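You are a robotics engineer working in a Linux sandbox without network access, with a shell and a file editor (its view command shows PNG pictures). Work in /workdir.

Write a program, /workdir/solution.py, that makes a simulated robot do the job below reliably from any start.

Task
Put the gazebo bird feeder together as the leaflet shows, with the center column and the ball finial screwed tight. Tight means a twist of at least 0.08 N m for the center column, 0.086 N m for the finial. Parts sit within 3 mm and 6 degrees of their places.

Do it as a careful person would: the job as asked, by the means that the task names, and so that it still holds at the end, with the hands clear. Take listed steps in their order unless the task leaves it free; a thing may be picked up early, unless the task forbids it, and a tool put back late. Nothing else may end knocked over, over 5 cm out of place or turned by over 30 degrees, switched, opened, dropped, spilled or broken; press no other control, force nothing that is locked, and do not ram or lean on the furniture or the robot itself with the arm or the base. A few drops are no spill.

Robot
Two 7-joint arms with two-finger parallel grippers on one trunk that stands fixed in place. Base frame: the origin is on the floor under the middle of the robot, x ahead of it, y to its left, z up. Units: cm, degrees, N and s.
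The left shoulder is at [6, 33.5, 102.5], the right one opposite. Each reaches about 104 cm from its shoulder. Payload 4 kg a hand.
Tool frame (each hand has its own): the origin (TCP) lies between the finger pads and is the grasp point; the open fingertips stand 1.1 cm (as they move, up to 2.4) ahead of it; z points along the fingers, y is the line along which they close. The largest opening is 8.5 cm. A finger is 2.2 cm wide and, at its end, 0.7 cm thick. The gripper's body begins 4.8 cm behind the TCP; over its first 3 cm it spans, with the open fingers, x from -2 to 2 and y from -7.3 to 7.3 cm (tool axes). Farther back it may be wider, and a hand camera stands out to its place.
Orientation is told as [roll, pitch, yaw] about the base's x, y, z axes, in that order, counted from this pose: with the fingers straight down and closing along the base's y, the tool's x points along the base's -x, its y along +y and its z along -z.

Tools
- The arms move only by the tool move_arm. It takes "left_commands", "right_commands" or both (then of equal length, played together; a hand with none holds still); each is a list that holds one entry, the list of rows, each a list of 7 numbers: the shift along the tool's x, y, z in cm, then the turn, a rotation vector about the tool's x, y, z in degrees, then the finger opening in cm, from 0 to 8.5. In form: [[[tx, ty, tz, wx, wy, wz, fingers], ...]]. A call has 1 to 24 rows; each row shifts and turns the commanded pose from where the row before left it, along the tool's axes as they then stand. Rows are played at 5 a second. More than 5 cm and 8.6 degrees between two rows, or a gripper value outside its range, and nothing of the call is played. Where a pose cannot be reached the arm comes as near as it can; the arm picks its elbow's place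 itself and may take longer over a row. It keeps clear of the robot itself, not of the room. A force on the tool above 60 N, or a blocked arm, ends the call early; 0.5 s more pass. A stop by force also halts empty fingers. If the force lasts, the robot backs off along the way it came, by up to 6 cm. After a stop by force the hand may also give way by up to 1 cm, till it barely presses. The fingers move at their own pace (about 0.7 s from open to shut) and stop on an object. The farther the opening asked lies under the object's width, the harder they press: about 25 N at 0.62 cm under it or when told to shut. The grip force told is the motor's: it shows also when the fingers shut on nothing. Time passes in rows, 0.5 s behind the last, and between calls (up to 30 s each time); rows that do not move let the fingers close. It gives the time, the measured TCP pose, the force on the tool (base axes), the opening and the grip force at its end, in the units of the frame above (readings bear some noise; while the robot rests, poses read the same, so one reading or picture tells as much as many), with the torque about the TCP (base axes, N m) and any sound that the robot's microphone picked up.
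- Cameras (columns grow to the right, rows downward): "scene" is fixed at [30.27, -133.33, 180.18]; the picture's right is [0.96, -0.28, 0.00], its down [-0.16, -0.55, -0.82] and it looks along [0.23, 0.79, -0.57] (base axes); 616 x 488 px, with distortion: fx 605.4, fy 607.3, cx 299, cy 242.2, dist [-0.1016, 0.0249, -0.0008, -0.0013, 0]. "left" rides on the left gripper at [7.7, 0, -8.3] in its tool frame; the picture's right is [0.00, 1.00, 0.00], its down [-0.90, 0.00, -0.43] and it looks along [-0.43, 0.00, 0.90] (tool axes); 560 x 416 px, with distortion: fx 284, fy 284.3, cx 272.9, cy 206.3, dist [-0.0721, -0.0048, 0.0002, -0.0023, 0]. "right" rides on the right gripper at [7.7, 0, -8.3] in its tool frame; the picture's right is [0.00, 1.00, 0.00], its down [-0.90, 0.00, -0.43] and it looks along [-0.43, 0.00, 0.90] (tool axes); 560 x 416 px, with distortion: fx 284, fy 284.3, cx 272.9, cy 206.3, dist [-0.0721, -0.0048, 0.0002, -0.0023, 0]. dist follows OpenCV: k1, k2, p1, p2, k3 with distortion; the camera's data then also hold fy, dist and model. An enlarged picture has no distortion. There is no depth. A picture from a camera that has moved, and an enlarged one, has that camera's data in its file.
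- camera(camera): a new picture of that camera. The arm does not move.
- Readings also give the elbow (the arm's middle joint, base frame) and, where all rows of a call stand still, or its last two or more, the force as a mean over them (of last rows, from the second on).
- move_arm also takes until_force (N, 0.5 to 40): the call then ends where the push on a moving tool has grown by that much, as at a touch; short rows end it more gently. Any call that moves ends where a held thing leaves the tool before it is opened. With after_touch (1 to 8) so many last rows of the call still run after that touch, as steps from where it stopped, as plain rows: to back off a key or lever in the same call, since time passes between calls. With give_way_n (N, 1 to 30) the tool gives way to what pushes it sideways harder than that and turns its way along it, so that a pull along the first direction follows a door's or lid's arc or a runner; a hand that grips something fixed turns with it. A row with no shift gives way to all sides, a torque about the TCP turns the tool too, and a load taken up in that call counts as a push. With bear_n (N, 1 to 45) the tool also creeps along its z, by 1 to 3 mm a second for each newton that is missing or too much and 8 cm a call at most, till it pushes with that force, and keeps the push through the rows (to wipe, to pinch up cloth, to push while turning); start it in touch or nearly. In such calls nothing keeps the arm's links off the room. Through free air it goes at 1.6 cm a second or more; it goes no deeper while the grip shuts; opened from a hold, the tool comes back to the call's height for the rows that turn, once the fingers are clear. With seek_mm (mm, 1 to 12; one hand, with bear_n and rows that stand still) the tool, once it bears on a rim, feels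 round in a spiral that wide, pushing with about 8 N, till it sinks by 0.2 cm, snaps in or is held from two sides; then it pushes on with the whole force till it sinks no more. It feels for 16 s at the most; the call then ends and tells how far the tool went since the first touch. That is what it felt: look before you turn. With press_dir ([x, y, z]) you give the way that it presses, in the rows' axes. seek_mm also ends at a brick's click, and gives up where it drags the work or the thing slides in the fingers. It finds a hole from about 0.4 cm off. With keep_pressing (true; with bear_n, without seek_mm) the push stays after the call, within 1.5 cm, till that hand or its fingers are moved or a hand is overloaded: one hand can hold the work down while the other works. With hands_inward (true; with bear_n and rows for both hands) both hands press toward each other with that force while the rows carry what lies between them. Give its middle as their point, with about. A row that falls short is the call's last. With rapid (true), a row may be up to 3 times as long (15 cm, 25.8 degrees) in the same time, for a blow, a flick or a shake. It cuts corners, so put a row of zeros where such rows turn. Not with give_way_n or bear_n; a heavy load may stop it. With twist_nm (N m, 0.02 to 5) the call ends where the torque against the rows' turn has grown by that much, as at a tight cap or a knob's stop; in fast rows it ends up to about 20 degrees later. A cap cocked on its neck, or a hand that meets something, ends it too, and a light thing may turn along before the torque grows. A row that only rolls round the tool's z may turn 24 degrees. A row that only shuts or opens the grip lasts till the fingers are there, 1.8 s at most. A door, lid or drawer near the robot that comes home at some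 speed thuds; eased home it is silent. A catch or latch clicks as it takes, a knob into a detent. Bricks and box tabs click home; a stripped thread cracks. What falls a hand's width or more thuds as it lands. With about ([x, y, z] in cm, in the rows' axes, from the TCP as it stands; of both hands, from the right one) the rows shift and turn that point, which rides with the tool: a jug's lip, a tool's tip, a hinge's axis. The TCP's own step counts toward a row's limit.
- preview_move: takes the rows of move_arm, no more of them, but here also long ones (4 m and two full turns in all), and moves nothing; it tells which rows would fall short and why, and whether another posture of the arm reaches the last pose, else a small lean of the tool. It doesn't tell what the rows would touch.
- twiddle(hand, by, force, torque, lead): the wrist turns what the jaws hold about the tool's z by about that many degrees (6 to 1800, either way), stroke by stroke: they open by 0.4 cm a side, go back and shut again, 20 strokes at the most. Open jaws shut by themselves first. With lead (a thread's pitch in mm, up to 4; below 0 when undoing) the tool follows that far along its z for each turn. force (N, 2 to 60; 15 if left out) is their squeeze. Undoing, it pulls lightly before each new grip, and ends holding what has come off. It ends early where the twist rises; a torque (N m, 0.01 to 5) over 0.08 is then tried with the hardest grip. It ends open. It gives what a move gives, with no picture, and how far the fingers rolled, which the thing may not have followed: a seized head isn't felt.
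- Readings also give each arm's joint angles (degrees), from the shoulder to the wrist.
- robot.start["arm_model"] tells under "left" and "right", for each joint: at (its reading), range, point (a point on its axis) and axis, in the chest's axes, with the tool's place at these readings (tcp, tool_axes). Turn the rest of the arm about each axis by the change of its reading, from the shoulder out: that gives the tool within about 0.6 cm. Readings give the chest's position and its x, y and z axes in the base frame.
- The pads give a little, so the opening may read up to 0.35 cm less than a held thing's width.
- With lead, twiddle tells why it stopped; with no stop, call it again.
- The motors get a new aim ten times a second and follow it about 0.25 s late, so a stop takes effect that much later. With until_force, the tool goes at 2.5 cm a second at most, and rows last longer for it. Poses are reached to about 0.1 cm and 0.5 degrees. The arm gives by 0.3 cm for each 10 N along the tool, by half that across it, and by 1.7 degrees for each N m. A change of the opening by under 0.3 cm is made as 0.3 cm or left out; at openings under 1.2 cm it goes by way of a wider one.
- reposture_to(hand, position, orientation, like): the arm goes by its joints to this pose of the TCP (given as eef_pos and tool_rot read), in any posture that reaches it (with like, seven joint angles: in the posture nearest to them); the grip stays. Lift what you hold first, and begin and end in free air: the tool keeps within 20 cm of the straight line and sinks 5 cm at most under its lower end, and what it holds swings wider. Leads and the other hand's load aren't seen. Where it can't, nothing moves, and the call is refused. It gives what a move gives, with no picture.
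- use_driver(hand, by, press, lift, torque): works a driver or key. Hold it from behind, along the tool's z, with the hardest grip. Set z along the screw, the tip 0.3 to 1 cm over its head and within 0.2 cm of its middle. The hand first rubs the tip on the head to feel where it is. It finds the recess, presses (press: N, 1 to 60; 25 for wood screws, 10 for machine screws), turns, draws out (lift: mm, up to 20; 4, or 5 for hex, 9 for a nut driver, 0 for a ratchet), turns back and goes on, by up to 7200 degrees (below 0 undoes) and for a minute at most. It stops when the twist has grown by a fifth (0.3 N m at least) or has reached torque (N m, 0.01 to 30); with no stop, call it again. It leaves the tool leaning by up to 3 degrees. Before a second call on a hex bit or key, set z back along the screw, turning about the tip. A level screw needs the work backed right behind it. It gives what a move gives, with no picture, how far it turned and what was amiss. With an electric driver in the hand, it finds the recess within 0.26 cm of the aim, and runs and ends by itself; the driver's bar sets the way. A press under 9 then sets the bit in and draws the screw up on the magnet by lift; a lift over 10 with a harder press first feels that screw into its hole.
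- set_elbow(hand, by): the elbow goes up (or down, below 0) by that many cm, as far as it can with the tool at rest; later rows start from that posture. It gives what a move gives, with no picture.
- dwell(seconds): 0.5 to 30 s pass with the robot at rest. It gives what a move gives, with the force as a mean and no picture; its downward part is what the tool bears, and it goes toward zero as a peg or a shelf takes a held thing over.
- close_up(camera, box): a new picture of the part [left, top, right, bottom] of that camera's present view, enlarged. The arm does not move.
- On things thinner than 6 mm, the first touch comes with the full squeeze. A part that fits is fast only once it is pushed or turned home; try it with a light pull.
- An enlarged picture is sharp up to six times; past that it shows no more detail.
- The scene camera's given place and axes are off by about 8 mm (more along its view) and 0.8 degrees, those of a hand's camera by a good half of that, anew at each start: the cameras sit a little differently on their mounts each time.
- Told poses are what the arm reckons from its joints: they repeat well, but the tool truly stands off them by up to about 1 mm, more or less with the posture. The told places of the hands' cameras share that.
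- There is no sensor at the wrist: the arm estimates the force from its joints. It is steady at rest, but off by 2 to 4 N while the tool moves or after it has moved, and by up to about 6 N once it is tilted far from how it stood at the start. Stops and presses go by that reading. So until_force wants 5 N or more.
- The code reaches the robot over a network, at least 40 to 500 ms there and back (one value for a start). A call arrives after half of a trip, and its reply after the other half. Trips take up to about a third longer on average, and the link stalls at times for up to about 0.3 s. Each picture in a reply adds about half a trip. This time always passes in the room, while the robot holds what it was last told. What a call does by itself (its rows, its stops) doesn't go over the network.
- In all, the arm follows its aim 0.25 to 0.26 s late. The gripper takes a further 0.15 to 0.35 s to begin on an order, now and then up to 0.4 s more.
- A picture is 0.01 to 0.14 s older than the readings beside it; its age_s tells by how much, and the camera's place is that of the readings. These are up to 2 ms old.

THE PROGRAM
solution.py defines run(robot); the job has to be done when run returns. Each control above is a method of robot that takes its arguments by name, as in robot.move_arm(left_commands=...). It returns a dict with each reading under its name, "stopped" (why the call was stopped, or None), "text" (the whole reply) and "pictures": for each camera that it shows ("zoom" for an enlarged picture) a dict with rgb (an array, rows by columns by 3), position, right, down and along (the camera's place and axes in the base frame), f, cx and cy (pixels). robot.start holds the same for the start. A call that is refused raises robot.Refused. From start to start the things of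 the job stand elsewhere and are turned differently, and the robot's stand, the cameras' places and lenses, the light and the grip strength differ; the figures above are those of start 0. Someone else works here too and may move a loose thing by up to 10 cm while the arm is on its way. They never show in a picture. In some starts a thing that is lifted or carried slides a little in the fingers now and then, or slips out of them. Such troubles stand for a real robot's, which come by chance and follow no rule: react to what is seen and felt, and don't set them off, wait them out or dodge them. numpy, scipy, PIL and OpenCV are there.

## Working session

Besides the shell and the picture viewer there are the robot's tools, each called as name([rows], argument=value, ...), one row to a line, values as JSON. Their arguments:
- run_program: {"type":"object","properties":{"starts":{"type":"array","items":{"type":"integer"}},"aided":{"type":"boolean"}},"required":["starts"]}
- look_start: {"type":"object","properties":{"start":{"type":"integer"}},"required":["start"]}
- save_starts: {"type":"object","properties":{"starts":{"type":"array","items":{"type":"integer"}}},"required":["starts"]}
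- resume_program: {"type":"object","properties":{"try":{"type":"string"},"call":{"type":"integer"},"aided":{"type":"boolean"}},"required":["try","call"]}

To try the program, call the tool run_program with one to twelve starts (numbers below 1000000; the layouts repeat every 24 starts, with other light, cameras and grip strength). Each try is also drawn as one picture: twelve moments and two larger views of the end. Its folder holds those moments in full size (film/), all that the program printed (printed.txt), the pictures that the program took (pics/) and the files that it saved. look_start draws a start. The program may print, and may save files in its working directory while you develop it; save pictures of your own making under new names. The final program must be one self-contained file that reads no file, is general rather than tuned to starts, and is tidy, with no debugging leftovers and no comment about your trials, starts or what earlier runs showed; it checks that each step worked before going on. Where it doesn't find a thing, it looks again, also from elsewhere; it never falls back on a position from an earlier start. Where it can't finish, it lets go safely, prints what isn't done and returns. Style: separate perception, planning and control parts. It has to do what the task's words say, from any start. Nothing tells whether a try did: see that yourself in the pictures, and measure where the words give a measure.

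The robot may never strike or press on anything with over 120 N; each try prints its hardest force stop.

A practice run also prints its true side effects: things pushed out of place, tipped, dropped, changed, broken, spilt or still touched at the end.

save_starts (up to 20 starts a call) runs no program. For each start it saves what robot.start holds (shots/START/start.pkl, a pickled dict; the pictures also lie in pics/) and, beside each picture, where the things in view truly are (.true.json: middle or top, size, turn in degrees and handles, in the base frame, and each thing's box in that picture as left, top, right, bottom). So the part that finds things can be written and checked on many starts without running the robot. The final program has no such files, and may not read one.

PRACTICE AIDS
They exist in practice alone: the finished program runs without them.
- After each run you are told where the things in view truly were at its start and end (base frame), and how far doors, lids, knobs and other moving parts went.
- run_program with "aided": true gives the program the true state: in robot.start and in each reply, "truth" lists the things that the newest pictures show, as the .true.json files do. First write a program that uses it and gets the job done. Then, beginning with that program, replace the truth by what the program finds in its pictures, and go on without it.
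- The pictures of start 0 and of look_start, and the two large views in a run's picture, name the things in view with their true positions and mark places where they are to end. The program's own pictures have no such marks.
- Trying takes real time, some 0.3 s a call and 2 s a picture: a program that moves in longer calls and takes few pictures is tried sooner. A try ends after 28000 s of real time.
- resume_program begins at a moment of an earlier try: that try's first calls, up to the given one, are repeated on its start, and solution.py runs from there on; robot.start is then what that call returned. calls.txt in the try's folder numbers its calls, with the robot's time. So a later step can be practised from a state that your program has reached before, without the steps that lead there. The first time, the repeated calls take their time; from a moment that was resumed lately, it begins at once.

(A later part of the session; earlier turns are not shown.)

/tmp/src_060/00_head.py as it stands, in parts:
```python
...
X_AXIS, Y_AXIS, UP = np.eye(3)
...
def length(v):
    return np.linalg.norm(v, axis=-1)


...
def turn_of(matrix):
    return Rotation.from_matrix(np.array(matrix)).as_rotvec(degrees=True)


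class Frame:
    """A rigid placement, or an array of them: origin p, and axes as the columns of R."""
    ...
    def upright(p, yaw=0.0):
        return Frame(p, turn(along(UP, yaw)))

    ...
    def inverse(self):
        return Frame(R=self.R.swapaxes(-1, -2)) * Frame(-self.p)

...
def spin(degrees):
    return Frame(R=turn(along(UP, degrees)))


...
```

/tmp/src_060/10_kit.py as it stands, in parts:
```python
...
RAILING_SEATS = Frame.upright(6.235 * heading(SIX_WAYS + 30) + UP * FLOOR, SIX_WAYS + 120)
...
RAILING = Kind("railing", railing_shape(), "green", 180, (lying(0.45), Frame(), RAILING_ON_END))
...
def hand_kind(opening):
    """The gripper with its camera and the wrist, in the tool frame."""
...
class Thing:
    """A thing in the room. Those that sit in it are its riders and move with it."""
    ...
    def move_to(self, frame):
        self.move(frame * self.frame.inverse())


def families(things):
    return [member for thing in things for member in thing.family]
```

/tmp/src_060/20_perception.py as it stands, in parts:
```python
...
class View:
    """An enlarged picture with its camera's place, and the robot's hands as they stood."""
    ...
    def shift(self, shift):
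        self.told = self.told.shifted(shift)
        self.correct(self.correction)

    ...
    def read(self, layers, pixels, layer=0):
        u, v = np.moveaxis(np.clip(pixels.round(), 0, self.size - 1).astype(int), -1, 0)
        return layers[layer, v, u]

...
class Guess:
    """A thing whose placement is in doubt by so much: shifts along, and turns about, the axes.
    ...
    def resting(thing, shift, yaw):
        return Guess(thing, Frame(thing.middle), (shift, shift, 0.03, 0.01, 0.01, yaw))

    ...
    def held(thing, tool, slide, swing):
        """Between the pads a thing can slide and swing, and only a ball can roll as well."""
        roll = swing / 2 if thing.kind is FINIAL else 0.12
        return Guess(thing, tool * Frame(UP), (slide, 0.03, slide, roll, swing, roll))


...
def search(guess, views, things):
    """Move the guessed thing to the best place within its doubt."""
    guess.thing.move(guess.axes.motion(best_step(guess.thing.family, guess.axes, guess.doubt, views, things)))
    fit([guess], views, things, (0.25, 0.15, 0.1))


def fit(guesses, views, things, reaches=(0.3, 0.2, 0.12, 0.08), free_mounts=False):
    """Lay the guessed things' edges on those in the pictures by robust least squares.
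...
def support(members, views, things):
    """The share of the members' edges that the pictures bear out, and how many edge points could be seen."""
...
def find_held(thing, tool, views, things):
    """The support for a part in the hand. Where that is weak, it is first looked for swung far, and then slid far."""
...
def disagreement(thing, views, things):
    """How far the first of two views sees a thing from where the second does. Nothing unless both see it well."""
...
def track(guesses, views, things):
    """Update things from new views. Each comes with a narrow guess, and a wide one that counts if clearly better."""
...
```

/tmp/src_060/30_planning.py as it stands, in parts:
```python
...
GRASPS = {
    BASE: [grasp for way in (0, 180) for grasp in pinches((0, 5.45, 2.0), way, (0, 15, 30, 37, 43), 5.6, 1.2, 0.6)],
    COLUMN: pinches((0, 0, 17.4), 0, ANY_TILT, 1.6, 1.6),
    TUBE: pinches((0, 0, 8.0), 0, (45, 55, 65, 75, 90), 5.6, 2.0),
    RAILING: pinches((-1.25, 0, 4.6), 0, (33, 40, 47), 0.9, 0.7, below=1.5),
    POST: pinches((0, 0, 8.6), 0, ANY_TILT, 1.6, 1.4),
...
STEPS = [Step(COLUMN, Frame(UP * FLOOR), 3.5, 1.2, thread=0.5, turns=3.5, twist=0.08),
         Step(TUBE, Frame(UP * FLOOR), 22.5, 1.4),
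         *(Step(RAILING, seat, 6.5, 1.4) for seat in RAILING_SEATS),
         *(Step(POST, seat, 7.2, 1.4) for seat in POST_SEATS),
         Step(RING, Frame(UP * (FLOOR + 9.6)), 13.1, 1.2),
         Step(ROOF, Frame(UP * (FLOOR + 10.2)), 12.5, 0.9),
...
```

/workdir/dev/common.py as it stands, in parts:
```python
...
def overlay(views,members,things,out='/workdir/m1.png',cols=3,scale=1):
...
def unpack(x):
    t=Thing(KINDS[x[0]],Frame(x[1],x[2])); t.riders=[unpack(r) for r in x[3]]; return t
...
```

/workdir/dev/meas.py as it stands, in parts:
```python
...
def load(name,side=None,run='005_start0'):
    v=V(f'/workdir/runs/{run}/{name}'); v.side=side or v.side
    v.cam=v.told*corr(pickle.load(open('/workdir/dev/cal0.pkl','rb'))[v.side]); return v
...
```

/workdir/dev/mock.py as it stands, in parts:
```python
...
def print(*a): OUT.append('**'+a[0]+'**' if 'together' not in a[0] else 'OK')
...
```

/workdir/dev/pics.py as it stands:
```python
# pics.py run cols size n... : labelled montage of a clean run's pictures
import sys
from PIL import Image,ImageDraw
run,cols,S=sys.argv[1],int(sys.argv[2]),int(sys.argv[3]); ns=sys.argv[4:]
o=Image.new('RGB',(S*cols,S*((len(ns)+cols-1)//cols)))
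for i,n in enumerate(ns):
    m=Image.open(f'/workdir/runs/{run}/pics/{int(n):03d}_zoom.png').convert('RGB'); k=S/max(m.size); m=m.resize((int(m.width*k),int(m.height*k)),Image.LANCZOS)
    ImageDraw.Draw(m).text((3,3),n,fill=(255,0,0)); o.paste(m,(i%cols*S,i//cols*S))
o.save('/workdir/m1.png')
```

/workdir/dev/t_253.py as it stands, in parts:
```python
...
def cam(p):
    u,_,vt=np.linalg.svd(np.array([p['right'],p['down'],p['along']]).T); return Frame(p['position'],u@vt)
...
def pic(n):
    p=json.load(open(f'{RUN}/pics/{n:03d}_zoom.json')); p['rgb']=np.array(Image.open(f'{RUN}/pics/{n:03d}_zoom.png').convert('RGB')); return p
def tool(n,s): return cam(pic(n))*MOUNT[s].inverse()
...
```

```bash
cd /workdir; cat > dev/t_253b.py <<'E'
import sys; sys.argv.append('x')
exec(open('/workdir/dev/t_253.py').read())
def pair(n,mounts,width=1.5):
    w='left' if cam(pic(n+1)).p[1]<0 else 'right'; o='right' if w=='left' else 'left'
    hands=[Thing(hand_kind(width),tool(n,w)),Thing(hand_kind(8.5),tool(n+1,o))]
    return [View(pic(n),w,mounts,hands),View(pic(n+1),o,mounts,hands[::-1])]
def scene(posts,at=(62.6,-0.2),yaw=None):
    mounts,w=pickle.load(open('/tmp/w253.pkl','rb')); world=[unpack(x) for x in w]
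    base=world[0]; base.move_to(Frame.upright((*at,74),YAW if yaw is None else yaw))
    for s in STEPS[:8+posts]: base.riders.append(Thing(s.kind,base.frame*s.seat))
    world[3].riders=[]; world[4].riders=[]
    return mounts,world
YAW=-13
if __name__=='__main__' and len(sys.argv)==2:
  at=(62.4,-0.4)
  for n,posts in ((542,0),(546,0),(553,1),(577,1),(582,1),(589,2),(606,2),(610,2),(617,3),(631,3),(635,3),(642,4),(661,4),(665,4),(671,4)):
    mounts,world=scene(posts,at); views=pair(n,mounts); things=families(world); base=world[0]
    for _ in range(2): search(Guess.resting(base,.8,12),views[:1],things)
    views[1].shift(disagreement(base,views,things))
    fit([Guess.resting(base,.15,1)],views,things)
    print(n,'base',base.frame.p,'%.1f'%base.frame.yaw,['%.2f/%d'%support(base.family,[v],things) for v in views])
    for i,r in enumerate(base.riders[2:8]):
        seat=r.frame; s0=['%.2f/%d'%support([r],[v],things) for v in views]
        for _ in range(2): search(Guess(r,r.frame*Frame(UP*2),(.4,.1,.4,2,10,1)),views,things)
        o=seat.inverse()*r.frame
        print('    ',i,s0,['%.2f/%d'%support([r],[v],things) for v in views],o.p,turn_of(o.R).round(1))
        r.move_to(seat)
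    if n in(606,617,642,661): overlay(views,base.family,things,out=f'/tmp/a{n}.png',scale=1.5)
E
python3 dev/t_253b.py
```

```text
542 base [62.48 -0.83 73.94] -8.8 ['0.82/481', '0.83/982']
     0 ['0.67/12', '0.63/90'] ['0.62/24', '0.76/86'] [-0.96 -0.19 -0.18] [-1.6 11.9 -1. ]
     1 ['0.95/84', '0.92/84'] ['0.96/82', '0.94/83'] [ 0.03 -0.05 -0.  ] [-1.  -0.8 -0.5]
     2 ['0.78/55', '0.96/84'] ['0.85/54', '0.95/84'] [0.06 0.03 0.  ] [ 0.1 -0.2  0.3]
     3 ['0.13/39', '0.40/83'] ['0.98/43', '0.59/76'] [-0.6   0.04  0.75] [ 0.4 20.5  0.4]
     4 ['0.00/0', '0.66/41'] ['0.00/0', '0.80/41'] [-0.05  0.09  0.15] [ 0.1 -0.4 -0.1]
     5 ['1.00/1', '0.96/48'] ['1.00/1', '0.98/46'] [-0.1  -0.07 -0.01] [-0.5  0.8  0.1]
546 base [62.52 -0.81 73.91] -8.8 ['0.83/417', '0.82/981']
     0 ['0.79/33', '0.67/90'] ['0.81/48', '0.88/105'] [-0.9  -0.33 -0.13] [-2.6 12.   1.4]
     1 ['0.98/84', '0.93/84'] ['0.99/81', '0.95/82'] [-0.02  0.02 -0.02] [-0.5 -0.3 -0.6]
     2 ['0.88/34', '0.95/84'] ['0.97/33', '0.96/84'] [0.04 0.02 0.  ] [0.1 0.2 0.4]
     3 ['0.18/34', '0.39/83'] ['0.88/43', '0.60/84'] [-0.57  0.1   0.75] [ 1.  20.   0.5]
     4 ['0.00/0', '0.80/41'] ['0.00/0', '0.85/41'] [ 0.03 -0.06  0.12] [-0.9 -0.7  1.2]
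     5 ['1.00/1', '0.94/48'] ['1.00/1', '1.00/46'] [-0.09 -0.06  0.01] [-0.4  1.1  0.4]
553 base [62.55 -0.85 73.95] -8.8 ['0.78/690', '0.81/1055']
     0 ['0.79/75', '0.57/90'] ['0.84/32', '0.85/131'] [ 0.43 -0.47  0.2 ] [-5.1 -8.9  1.6]
     1 ['0.96/75', '0.95/84'] ['0.93/73', '0.98/81'] [ 0.   -0.   -0.04] [-0.7 -0.4 -0.5]
     2 ['0.91/22', '0.96/84'] ['1.00/24', '0.96/82'] [ 0.1   0.07 -0.  ] [ 0.7 -0.6  0.2]
     3 ['0.15/84', '0.37/83'] ['0.95/80', '0.60/80'] [-0.61  0.11  0.71] [ 1.3 20.  -0. ]
     4 ['0.94/16', '0.78/41'] ['0.92/13', '0.76/41'] [ 0.07 -0.17  0.03] [-0.9 -0.7  0.1]
     5 ['0.00/1', '0.98/48'] ['1.00/1', '1.00/46'] [-0.11 -0.15 -0.1 ] [-0.   1.   1.1]
577 base [62.43 -0.66 73.94] -9.0 ['0.75/778', '0.83/1045']
     0 ['1.00/20', '0.89/66'] ['0.95/20', '0.85/72'] [-0.07 -0.07 -0.12] [-0.4 -0.2  0.1]
     1 ['0.54/39', '0.63/19'] ['0.68/50', '0.07/14'] [-0.06 -0.34 -1.3 ] [-8.9  5.6 -0.3]
     2 ['0.72/76', '0.79/73'] ['0.83/72', '0.81/70'] [ 0.13  0.07 -0.16] [ 1.3 -0.7  0.2]
     3 ['0.13/39', '0.35/84'] ['0.86/43', '0.98/85'] [-0.63  0.1   0.67] [ 0.9 20.7 -0.8]
     4 ['0.86/84', '0.85/84'] ['0.83/81', '0.94/81'] [-0.    0.02 -0.12] [ 0.8 -0.3  0.4]
     5 ['0.91/45', '0.81/84'] ['0.86/36', '0.79/81'] [ 0.53  0.13 -0.39] [ 0.  -0.2  0.6]
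582 base [62.43 -0.65 73.96] -8.9 ['0.82/616', '0.87/990']
     0 ['0.96/23', '0.64/44'] ['0.95/20', '0.78/36'] [-0.18 -0.02 -0.1 ] [ 0.1 -0.7  0. ]
     1 ['0.62/26', '0.85/26'] ['0.81/16', '0.92/24'] [-0.1   0.13 -0.1 ] [ 1.   1.  -2.2]
     2 ['0.79/48', '0.95/58'] ['0.82/45', '0.90/63'] [ 0.07 -0.02 -0.09] [ 0.4 -0.3  0.1]
     3 ['0.12/16', '0.63/90'] ['0.95/21', '0.77/91'] [-0.66  0.09  0.67] [ 0.9 20.1 -0.4]
     4 ['0.99/84', '0.95/84'] ['0.94/81', '0.99/81'] [-0.04  0.05 -0.1 ] [1.  0.  0.1]
     5 ['0.94/54', '0.96/84'] ['1.00/55', '0.94/81'] [-0.02 -0.11 -0.1 ] [-1.7  0.8  0.5]
589 base [62.38 -0.62 73.94] -9.0 ['0.84/769', '0.87/1054']
     0 ['1.00/20', '0.68/44'] ['1.00/20', '0.84/38'] [-0.08 -0.07 -0.08] [-0.4 -0.5  0.4]
     1 ['0.77/52', '0.81/26'] ['0.79/58', '0.88/24'] [-0.11  0.17 -0.16] [ 1.6  1.  -0.6]
     2 ['0.67/84', '0.97/58'] ['0.91/81', '0.87/63'] [ 0.09  0.01 -0.08] [ 0.  -0.1 -0.4]
     3 ['0.32/25', '0.62/90'] ['0.90/31', '0.77/91'] [-0.57  0.1   0.69] [ 0.8 20.  -0.4]
     4 ['0.77/84', '0.96/84'] ['0.90/81', '0.99/81'] [ 0.   -0.   -0.06] [ 1.1 -0.   0.1]
     5 ['0.85/54', '0.96/84'] ['0.85/54', '0.94/81'] [ 0.02 -0.   -0.05] [ 0.2 -0.1  0.4]
606 base [62.45 -0.66 73.89] -9.0 ['0.78/795', '0.82/1098']
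     0 ['1.00/20', '0.91/66'] ['1.00/20', '0.92/72'] [-0.05 -0.11 -0.07] [-0.7 -0.4  0.2]
     1 ['0.66/38', '0.42/19'] ['0.60/40', '1.00/9'] [-0.36  0.15  0.21] [ 0.3  0.8 -0.7]
     2 ['0.79/84', '0.82/73'] ['0.90/81', '0.83/70'] [ 0.08  0.01 -0.07] [ 0.1  0.1 -0.3]
     3 ['0.07/29', '0.33/84'] ['0.78/40', '0.96/85'] [-0.5  -0.06  0.73] [-0.7 19.6 -0.7]
     4 ['0.61/82', '0.90/84'] ['0.70/81', '0.91/81'] [ 0.02  0.04 -0.02] [ 1.2 -0.2  0. ]
     5 ['0.85/72', '0.76/84'] ['0.90/70', '0.74/81'] [ 0.01 -0.01 -0.05] [-0.   0.1  0.4]
610 base [62.42 -0.65 73.91] -9.0 ['0.81/716', '0.82/1098']
     0 ['0.95/20', '0.92/66'] ['0.95/21', '0.89/72'] [ 0.01 -0.18 -0.13] [-1.2 -0.5  0.4]
     1 ['0.64/55', '0.53/19'] ['0.74/47', '1.00/11'] [-0.19  0.13  0.46] [-0.5 -1.7 -0.7]
     2 ['0.86/81', '0.84/73'] ['0.93/80', '0.87/70'] [ 0.05  0.02 -0.12] [ 0.5  0.1 -0.4]
     3 ['0.18/11', '0.32/84'] ['0.73/15', '0.96/85'] [-0.64  0.12  0.72] [ 0.9 20.7 -0.7]
     4 ['0.81/58', '0.93/84'] ['0.77/56', '0.91/81'] [ 0.02  0.06 -0.05] [ 1.2  0.1 -0.1]
     5 ['0.90/84', '0.64/84'] ['0.93/81', '0.75/81'] [-0.01 -0.05 -0.12] [-0.5  0.5  0.4]
617 base [62.44 -0.67 73.88] -9.0 ['0.85/835', '0.81/1162']
     0 ['1.00/20', '0.91/66'] ['1.00/20', '0.90/72'] [-0.06 -0.15 -0.04] [-1.3 -0.5  0.1]
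     1 ['0.60/40', '0.42/19'] ['0.87/38', '1.00/10'] [-0.38 -0.07  0.56] [-2.4  0.8 -0.5]
     2 ['0.74/84', '0.81/73'] ['0.96/81', '0.83/70'] [ 0.09  0.04 -0.11] [ 0.5 -0.1 -0.2]
     3 ['0.04/27', '0.32/84'] ['0.78/40', '0.98/85'] [-0.59  0.08  0.73] [ 0.6 20.6 -0.6]
     4 ['0.79/82', '0.89/84'] ['0.88/80', '0.90/81'] [ 0.05  0.04 -0.04] [ 1.2 -0.3 -0. ]
     5 ['0.97/72', '0.70/84'] ['0.94/65', '0.74/81'] [-0.02 -0.05 -0.09] [-0.3  0.5  0.4]
631 base [62.47 -0.68 73.88] -9.2 ['0.74/961', '0.81/1159']
     0 ['0.81/72', '0.92/65'] ['0.82/71', '0.90/72'] [-0.01 -0.1  -0.12] [-0.6 -0.1  0.3]
     1 ['0.74/38', '0.63/19'] ['0.88/33', '1.00/17'] [-0.07  0.11  0.17] [-1.3 -0.3 -1.5]
     2 ['0.92/84', '0.62/73'] ['0.98/81', '0.81/70'] [ 0.11 -0.02 -0.13] [ 0.2 -0.7  0.2]
     3 ['0.42/40', '0.31/84'] ['0.69/35', '0.98/85'] [-0.58  0.1   0.7 ] [ 0.7 20.4 -0.3]
     4 ['0.95/20', '0.96/84'] ['1.00/20', '0.89/81'] [ 0.03  0.04 -0.06] [ 1.  -0.4  0.1]
     5 ['0.60/85', '0.80/84'] ['0.87/82', '0.77/81'] [ 0.14  0.   -0.16] [-0.2 -0.1  0.6]
635 base [62.46 -0.65 73.87] -9.1 ['0.81/789', '0.80/1068']
     0 ['0.90/50', '0.89/66'] ['0.94/48', '0.90/72'] [ 0.02 -0.15 -0.15] [-0.5  0.1  0.4]
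     1 ['0.57/14', '0.79/19'] ['0.91/11', '1.00/15'] [-0.23  0.12 -0.03] [-0.3  0.9 -3. ]
     2 ['0.84/80', '0.63/73'] ['0.92/77', '0.63/71'] [ 0.03 -0.11 -0.13] [-0.6 -0.3 -0.4]
     3 ['0.35/54', '0.29/84'] ['1.00/26', '0.94/85'] [-0.61  0.03  0.65] [-0.  20.  -0.2]
     4 ['0.96/28', '0.88/84'] ['1.00/26', '0.90/81'] [ 0.02  0.08 -0.03] [ 1.3 -0.2  0.7]
     5 ['0.85/81', '0.75/84'] ['0.95/79', '0.73/81'] [ 0.14 -0.03 -0.1 ] [-0.5 -0.1  0.6]
642 base [62.49 -0.66 73.86] -9.1 ['0.82/1012', '0.81/1203']
     0 ['0.93/72', '0.89/66'] ['0.87/71', '0.89/72'] [-0.01 -0.09 -0.15] [-0.3  0.1  0.1]
     1 ['0.68/34', '0.68/19'] ['0.61/36', '0.85/26'] [0.53 0.02 0.2 ] [-2.7 -0.1 -2.8]
     2 ['0.76/84', '0.73/62'] ['0.95/81', '0.78/59'] [ 0.12 -0.04 -0.12] [ 0.1 -0.8 -0.2]
     3 ['0.55/40', '0.33/84'] ['0.88/33', '0.98/85'] [-0.57  0.02  0.72] [ 0.  20.2 -0.1]
     4 ['1.00/20', '0.90/84'] ['1.00/20', '0.89/81'] [ 0.01  0.02 -0.02] [ 0.9 -0.3  0.5]
     5 ['0.82/84', '0.71/84'] ['0.91/82', '0.70/81'] [ 0.1  -0.02 -0.14] [-0.5 -0.   0.6]
661 base [62.47 -0.69 73.83] -9.1 ['0.78/1024', '0.77/1063']
     0 ['0.86/84', '0.92/66'] ['0.93/81', '0.91/68'] [-0.   -0.04 -0.1 ] [-0.2 -0.1  0.2]
     1 ['0.77/53', '0.06/18'] ['0.87/46', '0.06/16'] [ 0.07 -0.15 -0.44] [-0.4 -0.6  0.8]
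     2 ['0.58/85', '0.73/62'] ['0.72/82', '0.70/53'] [ 0.09 -0.15 -0.44] [ 1.   0.1 -0.6]
     3 ['0.28/68', '0.36/84'] ['0.86/83', '0.96/85'] [-0.63  0.05  0.74] [ 0.7 20.8 -0.6]
     4 ['1.00/20', '0.92/84'] ['1.00/20', '0.93/81'] [ 0.05  0.14 -0.04] [ 2.  -0.8 -0.1]
     5 ['0.91/23', '0.70/84'] ['1.00/21', '0.73/84'] [-0.02  0.03  0.05] [-0.3 -0.9  0.4]
665 base [62.44 -0.64 73.82] -9.2 ['0.70/798', '0.77/928']
     0 ['0.83/84', '0.95/65'] ['0.90/81', '0.94/72'] [ 0.1  -0.19 -0.17] [-1.1 -0.8  0.6]
     1 ['0.88/40', '0.00/0'] ['0.74/43', '0.00/0'] [-0.55 -0.08 -0.22] [-0.4  1.  -1.8]
     2 ['0.58/66', '0.97/32'] ['0.78/65', '1.00/33'] [ 0.16  0.06 -0.06] [ 1.1 -0.5  0. ]
     3 ['0.25/75', '0.17/84'] ['0.68/72', '0.40/81'] [ 0.63  0.01 -0.  ] [ -1.  -13.7   2.2]
     4 ['0.91/22', '0.98/84'] ['0.88/25', '0.95/82'] [ 0.08  0.12 -0.02] [ 1.8 -0.8 -0.2]
     5 ['0.92/37', '0.77/84'] ['0.97/33', '0.76/84'] [0.06 0.02 0.03] [-0.3 -0.8  0.4]
671 base [62.42 -0.65 73.81] -9.2 ['0.68/812', '0.76/924']
     0 ['0.88/84', '0.98/65'] ['0.91/81', '0.94/72'] [ 0.05 -0.14 -0.13] [-0.6 -0.3  0.5]
     1 ['0.88/33', '0.00/0'] ['0.70/37', '0.00/0'] [-0.45 -0.03 -0.16] [ 0.  0. -1.]
     2 ['0.59/69', '0.97/30'] ['0.78/67', '1.00/30'] [ 0.21  0.09 -0.1 ] [ 1.9 -1.3  0.5]
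     3 ['0.24/75', '0.14/84'] ['0.44/77', '0.41/85'] [0.81 0.12 0.08] [ -0.1 -14.1   3.6]
     4 ['0.82/22', '0.96/84'] ['0.92/24', '0.94/82'] [ 0.06  0.06 -0.02] [ 1.  -0.5 -0.2]
     5 ['0.92/38', '0.71/84'] ['0.97/34', '0.74/82'] [0.09 0.   0.02] [-0.5 -0.9  0.5]
```

```bash
cd /workdir; cat > dev/t_253c.py <<'E'
import sys; sys.argv+=['x','y']
exec(open('/workdir/dev/t_253b.py').read())
YAW=-9
for n,m,k in ((442,443,3),(446,447,3),(453,454,4),(475,476,4),(479,480,4),(487,488,5),(505,507,5),(510,511,5),(518,519,6)):
    mounts,world=scene(k-6,(62.45,-0.7))
    hands=[Thing(hand_kind(1.0),tool(n,'right')),Thing(hand_kind(8.5),tool(m,'left'))]
    views=[View(pic(n),'right',mounts,hands),View(pic(m),'left',mounts,hands[::-1])]
    things=families(world); base=world[0]
    for _ in range(2): search(Guess.resting(base,.8,12),views[:1],things)
    views[1].shift(disagreement(base,views,things))
    fit([Guess.resting(base,.15,1)],views,things)
    print(n,'base',base.frame.p,'%.1f'%base.frame.yaw,['%.2f/%d'%support(base.family,[v],things) for v in views],'tool',tool(n,'right').p,tool(n,'right').z)
    for i,r in enumerate(base.riders[2:8]):
        if i<3: continue
        seat=r.frame; s0=['%.2f/%d'%support([r],[v],things) for v in views]
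        for _ in range(2): search(Guess(r,r.frame*Frame(UP*2),(.4,.1,.4,2,10,1)),views,things)
        o=seat.inverse()*r.frame
        print('    ',i,s0,['%.2f/%d'%support([r],[v],things) for v in views],o.p,turn_of(o.R).round(1))
        r.move_to(seat)
E
python3 dev/t_253c.py; python3 dev/pics.py 062_start253 4 500 453 454 475 476 479 480 487 488 505 507 510 511
```

```text
442 base [62.43 -0.83 73.95] -9.0 ['0.91/573', '0.90/849'] tool [57.24 -4.93 87.02] [-0.23  0.6  -0.77]
446 base [62.42 -0.81 73.95] -9.0 ['0.90/527', '0.87/849'] tool [57.35 -5.01 82.87] [-0.24  0.6  -0.76]
453 base [62.43 -0.8  73.95] -9.0 ['0.91/734', '0.82/914'] tool [58.93 -9.11 87.55] [-0.24  0.61 -0.75]
     3 ['0.90/90', '0.35/83'] ['0.96/92', '0.57/88'] [-0.44  0.04  0.75] [ 0.2 19.6  0.8]
475 base [62.47 -0.85 73.94] -9.0 ['0.84/664', '0.82/916'] tool [59.35 -6.63 87.31] [ 0.63 -0.1  -0.77]
     3 ['0.25/77', '0.30/83'] ['0.89/89', '0.54/74'] [-0.65  0.12  0.69] [ 0.7 20.5 -0. ]
479 base [62.49 -0.78 73.94] -9.1 ['0.83/601', '0.81/917'] tool [59.42 -6.65 82.94] [ 0.64 -0.1  -0.76]
     3 ['0.24/76', '0.34/83'] ['0.96/89', '0.49/74'] [-0.63  0.07  0.74] [ 0.4 20.2 -0.3]
487 base [62.51 -0.84 73.93] -9.0 ['0.85/734', '0.81/948'] tool [55.02 -5.86 85.97] [ 0.64 -0.1  -0.76]
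     3 ['0.24/84', '0.29/83'] ['0.92/89', '0.43/72'] [-0.66  0.04  0.75] [-0.5 20.5 -0.4]
     4 ['0.93/95', '0.68/41'] ['0.94/94', '0.73/41'] [ 0.02 -0.01  0.03] [ 0.1 -0.3  0.5]
505 base [62.44 -0.83 73.95] -9.0 ['0.88/711', '0.83/946'] tool [65.97 -6.46 87.28] [ 0.4   0.5  -0.77]
     3 ['0.54/84', '0.39/83'] ['0.90/86', '0.62/73'] [-0.73  0.09  0.69] [ 0.1 20.5 -0.3]
     4 ['0.97/77', '0.80/41'] ['0.99/75', '0.80/40'] [-0.01  0.06 -0.01] [0.9 0.  0. ]
510 base [62.42 -0.78 73.94] -9.0 ['0.86/615', '0.83/946'] tool [65.84 -6.35 82.88] [ 0.4   0.49 -0.77]
     3 ['0.64/84', '0.31/83'] ['0.99/85', '0.57/74'] [-0.79  0.08  0.68] [ 0.1 20.4 -0.2]
     4 ['1.00/76', '0.78/41'] ['1.00/74', '0.77/39'] [-0.01 -0.05 -0.03] [-0.6  0.1  0.9]
518 base [62.47 -0.78 73.93] -9.0 ['0.84/771', '0.81/989'] tool [63.11 -9.75 85.95] [ 0.4   0.5  -0.76]
     3 ['0.37/84', '0.40/80'] ['0.96/85', '0.94/80'] [-0.62  0.05  0.72] [ 0.2 20.3 -0.4]
     4 ['0.94/84', '0.00/0'] ['1.00/81', '0.00/0'] [ 0.04  0.09 -0.08] [ 0.4 -0.6 -1.3]
     5 ['0.97/95', '0.96/79'] ['0.98/92', '0.97/78'] [-0.09 -0.08 -0.07] [-1.1  1.   0.5]
```

View /workdir/m1.png

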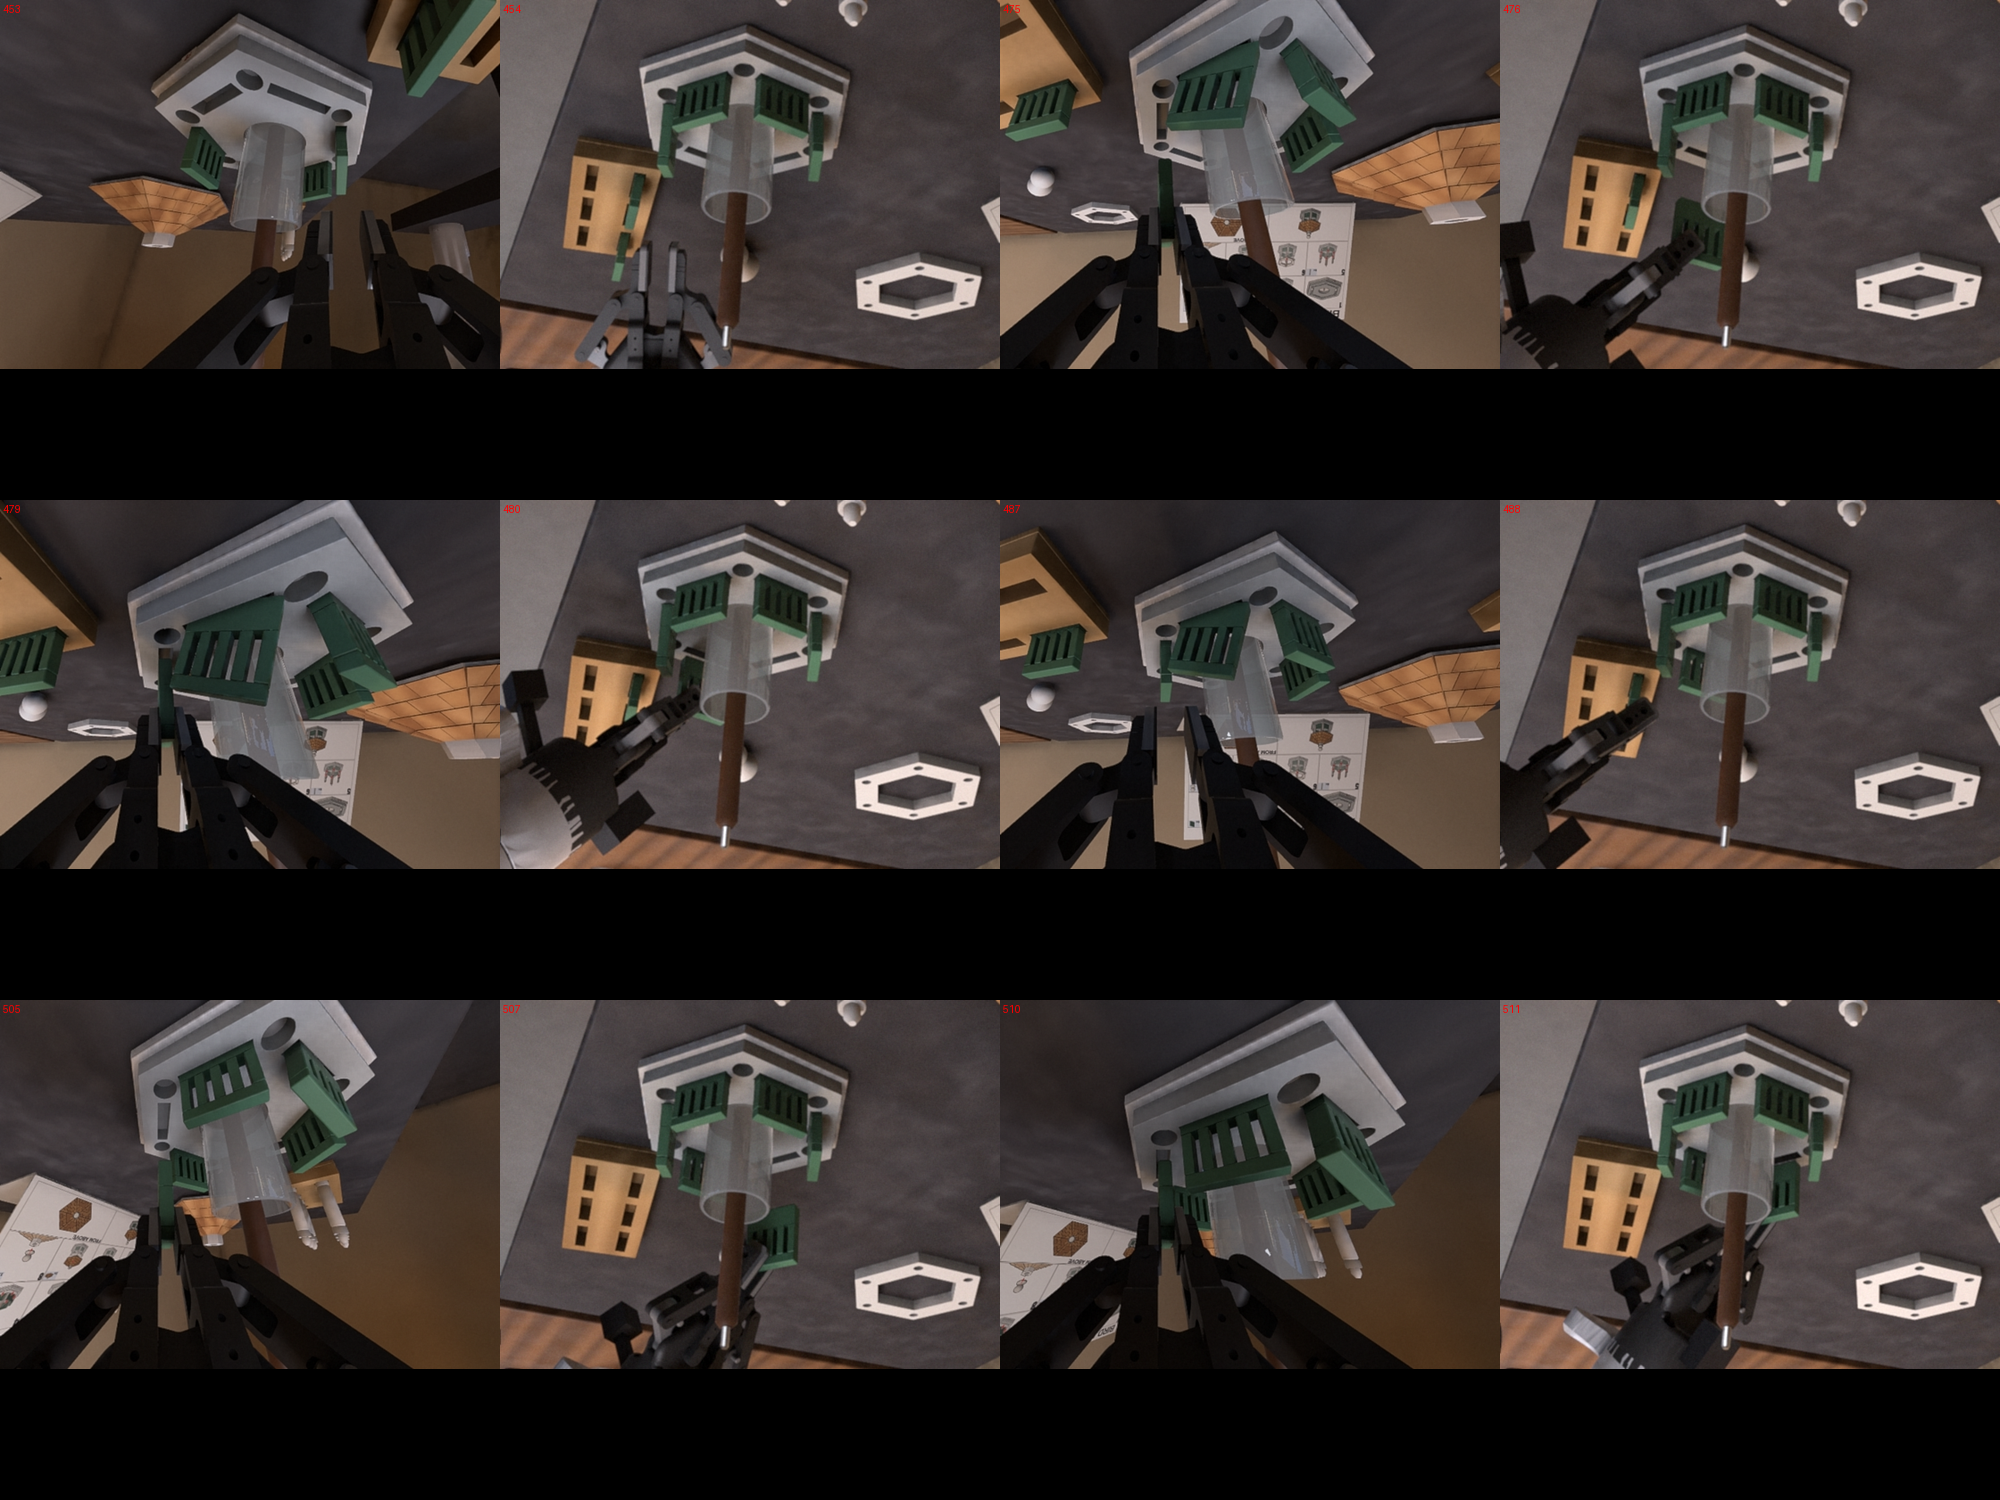

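```bash
cd /workdir; cat > dev/t_253d.py <<'E'
import sys; sys.argv+=['x','y']
exec(open('/workdir/dev/t_253b.py').read())
YAW=-9
ims=[]
for seed in range(4):
  DICE=np.random.default_rng(seed); rel=None
  for n,m,k in ((442,443,3),(446,447,3)):
    mounts,world=scene(k-6,(62.43,-0.82)); T=tool(n,'right')
    hands=[Thing(hand_kind(0.9),T),Thing(hand_kind(8.5),tool(m,'left'))]
    views=[View(pic(n),'right',mounts,hands),View(pic(m),'left',mounts,hands[::-1])]
    base=world[0]; seat=base.frame*RAILING_SEATS[3]
    g=min(GRASPS[RAILING],key=lambda g:min(length(turn_of((seat*spin(a)*g.tool).R@T.R.T)) for a in (0,180)))
    nominal=T*g.tool.inverse()
    part=Thing(RAILING,nominal if rel is None else T*rel); world.append(part); things=families(world)
    views[1].shift(disagreement(base,views,things))
    s0=['%.2f/%d'%support([part],[v],things) for v in views]
    track([(Guess.resting(base,.15,1),Guess.resting(base,.8,12)),(Guess.held(part,T,.06,.6),Guess.held(part,T,.5,6))],views,things)
    o=nominal.inverse()*part.frame; print(seed,n,s0,'track',o.p,turn_of(o.R).round(1),['%.2f/%d'%support([part],[v],things) for v in views],'above seat',(seat.inverse()*part.frame).p)
    if seed==0: overlay(views,[part],things,out=f'/tmp/a{n}.png',scale=1.5)
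    s=find_held(part,T,views,things)
    o=nominal.inverse()*part.frame; print('       held',o.p,turn_of(o.R).round(1),['%.2f/%d'%support([part],[v],things) for v in views])
    if seed==0: overlay(views,[part],things,out=f'/tmp/b{n}.png',scale=1.5)
    rel=T.inverse()*part.frame
ims=[Image.open(f'/tmp/{c}{n}.png') for n in(442,446) for c in 'b']
o=Image.new('RGB',(max(m.width for m in ims),sum(m.height for m in ims))); y=0
for m in ims: o.paste(m,(0,y)); y+=m.height
o.save('/workdir/m1.png')
E
python3 dev/t_253d.py; awk '$1>=385 && $1<=410' runs/062_start253/calls.txt
```

```text
0 442 ['0.95/37', '0.49/75'] track [-0.03 -0.01 -0.01] [ 0.   0.1 -0. ] ['0.92/39', '0.57/75'] above seat [-0.08 -0.09  6.18]
       held [-0.03 -0.01 -0.01] [ 0.   0.1 -0. ] ['0.97/39', '0.57/75']
0 446 ['0.97/39', '0.49/72'] track [-0.06 -0.03 -0.03] [-0.   0.1 -0. ] ['0.92/39', '0.51/72'] above seat [ 0.01 -0.01  2.04]
       held [-0.32 -0.02 -1.84] [-0.   0.7 -0.1] ['0.94/64', '0.57/70']
1 442 ['0.97/37', '0.53/75'] track [-0.03 -0.01 -0.01] [ 0.   0.1 -0. ] ['0.92/39', '0.57/75'] above seat [-0.09 -0.09  6.18]
       held [-0.03 -0.01 -0.01] [ 0.   0.1 -0. ] ['0.97/39', '0.57/75']
1 446 ['0.97/39', '0.49/72'] track [-0.06 -0.03 -0.03] [-0.   0.1 -0. ] ['0.92/39', '0.51/72'] above seat [ 0.01 -0.01  2.04]
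       held [-0.39 -0.02 -1.82] [0.  1.2 0. ] ['0.95/64', '0.51/70']
2 442 ['0.95/37', '0.49/75'] track [-0.03 -0.01 -0.01] [ 0.   0.1 -0. ] ['0.92/39', '0.57/75'] above seat [-0.09 -0.09  6.18]
       held [-0.03 -0.01 -0.01] [ 0.   0.1 -0. ] ['0.97/39', '0.57/75']
2 446 ['0.97/39', '0.49/72'] track [-0.05 -0.03 -0.02] [-0.   0.1 -0. ] ['0.95/39', '0.50/72'] above seat [ 0.   -0.01  2.04]
       held [-0.33 -0.02 -1.85] [-0.   0.3  0.1] ['0.97/65', '0.56/70']
3 442 ['0.95/37', '0.48/75'] track [-0.03 -0.01 -0.01] [ 0.   0.1 -0. ] ['0.92/39', '0.57/75'] above seat [-0.09 -0.09  6.18]
       held [-0.03 -0.01 -0.01] [ 0.   0.1 -0. ] ['0.97/39', '0.56/75']
3 446 ['0.97/39', '0.49/72'] track [-0.05 -0.03 -0.02] [-0.   0.1 -0. ] ['0.92/39', '0.53/72'] above seat [ 0.   -0.01  2.04]
       held [-0.1  -0.03 -0.82] [-0.  -1.2  0. ] ['0.98/48', '0.59/68']
385 905.6 s move_arm
386 906.8 s move_arm
387 908.3 s move_arm
388 910.6 s move_arm
389 914.1 s move_arm
390 917.2 s move_arm
391 917.8 s close_up
392 918.5 s close_up
393 921.8 s move_arm
394 924.3 s move_arm
395 924.8 s close_up
396 925.4 s close_up
397 929.5 s move_arm
398 931.4 s move_arm
399 934.9 s move_arm
400 936.7 s move_arm
401 939.2 s move_arm
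402 939.7 s close_up
403 940.4 s close_up
404 943.2 s set_elbow
405 946.2 s move_arm
406 946.6 s close_up
407 950.1 s move_arm
408 951.9 s move_arm
409 953.2 s move_arm
410 954.9 s move_arm
```

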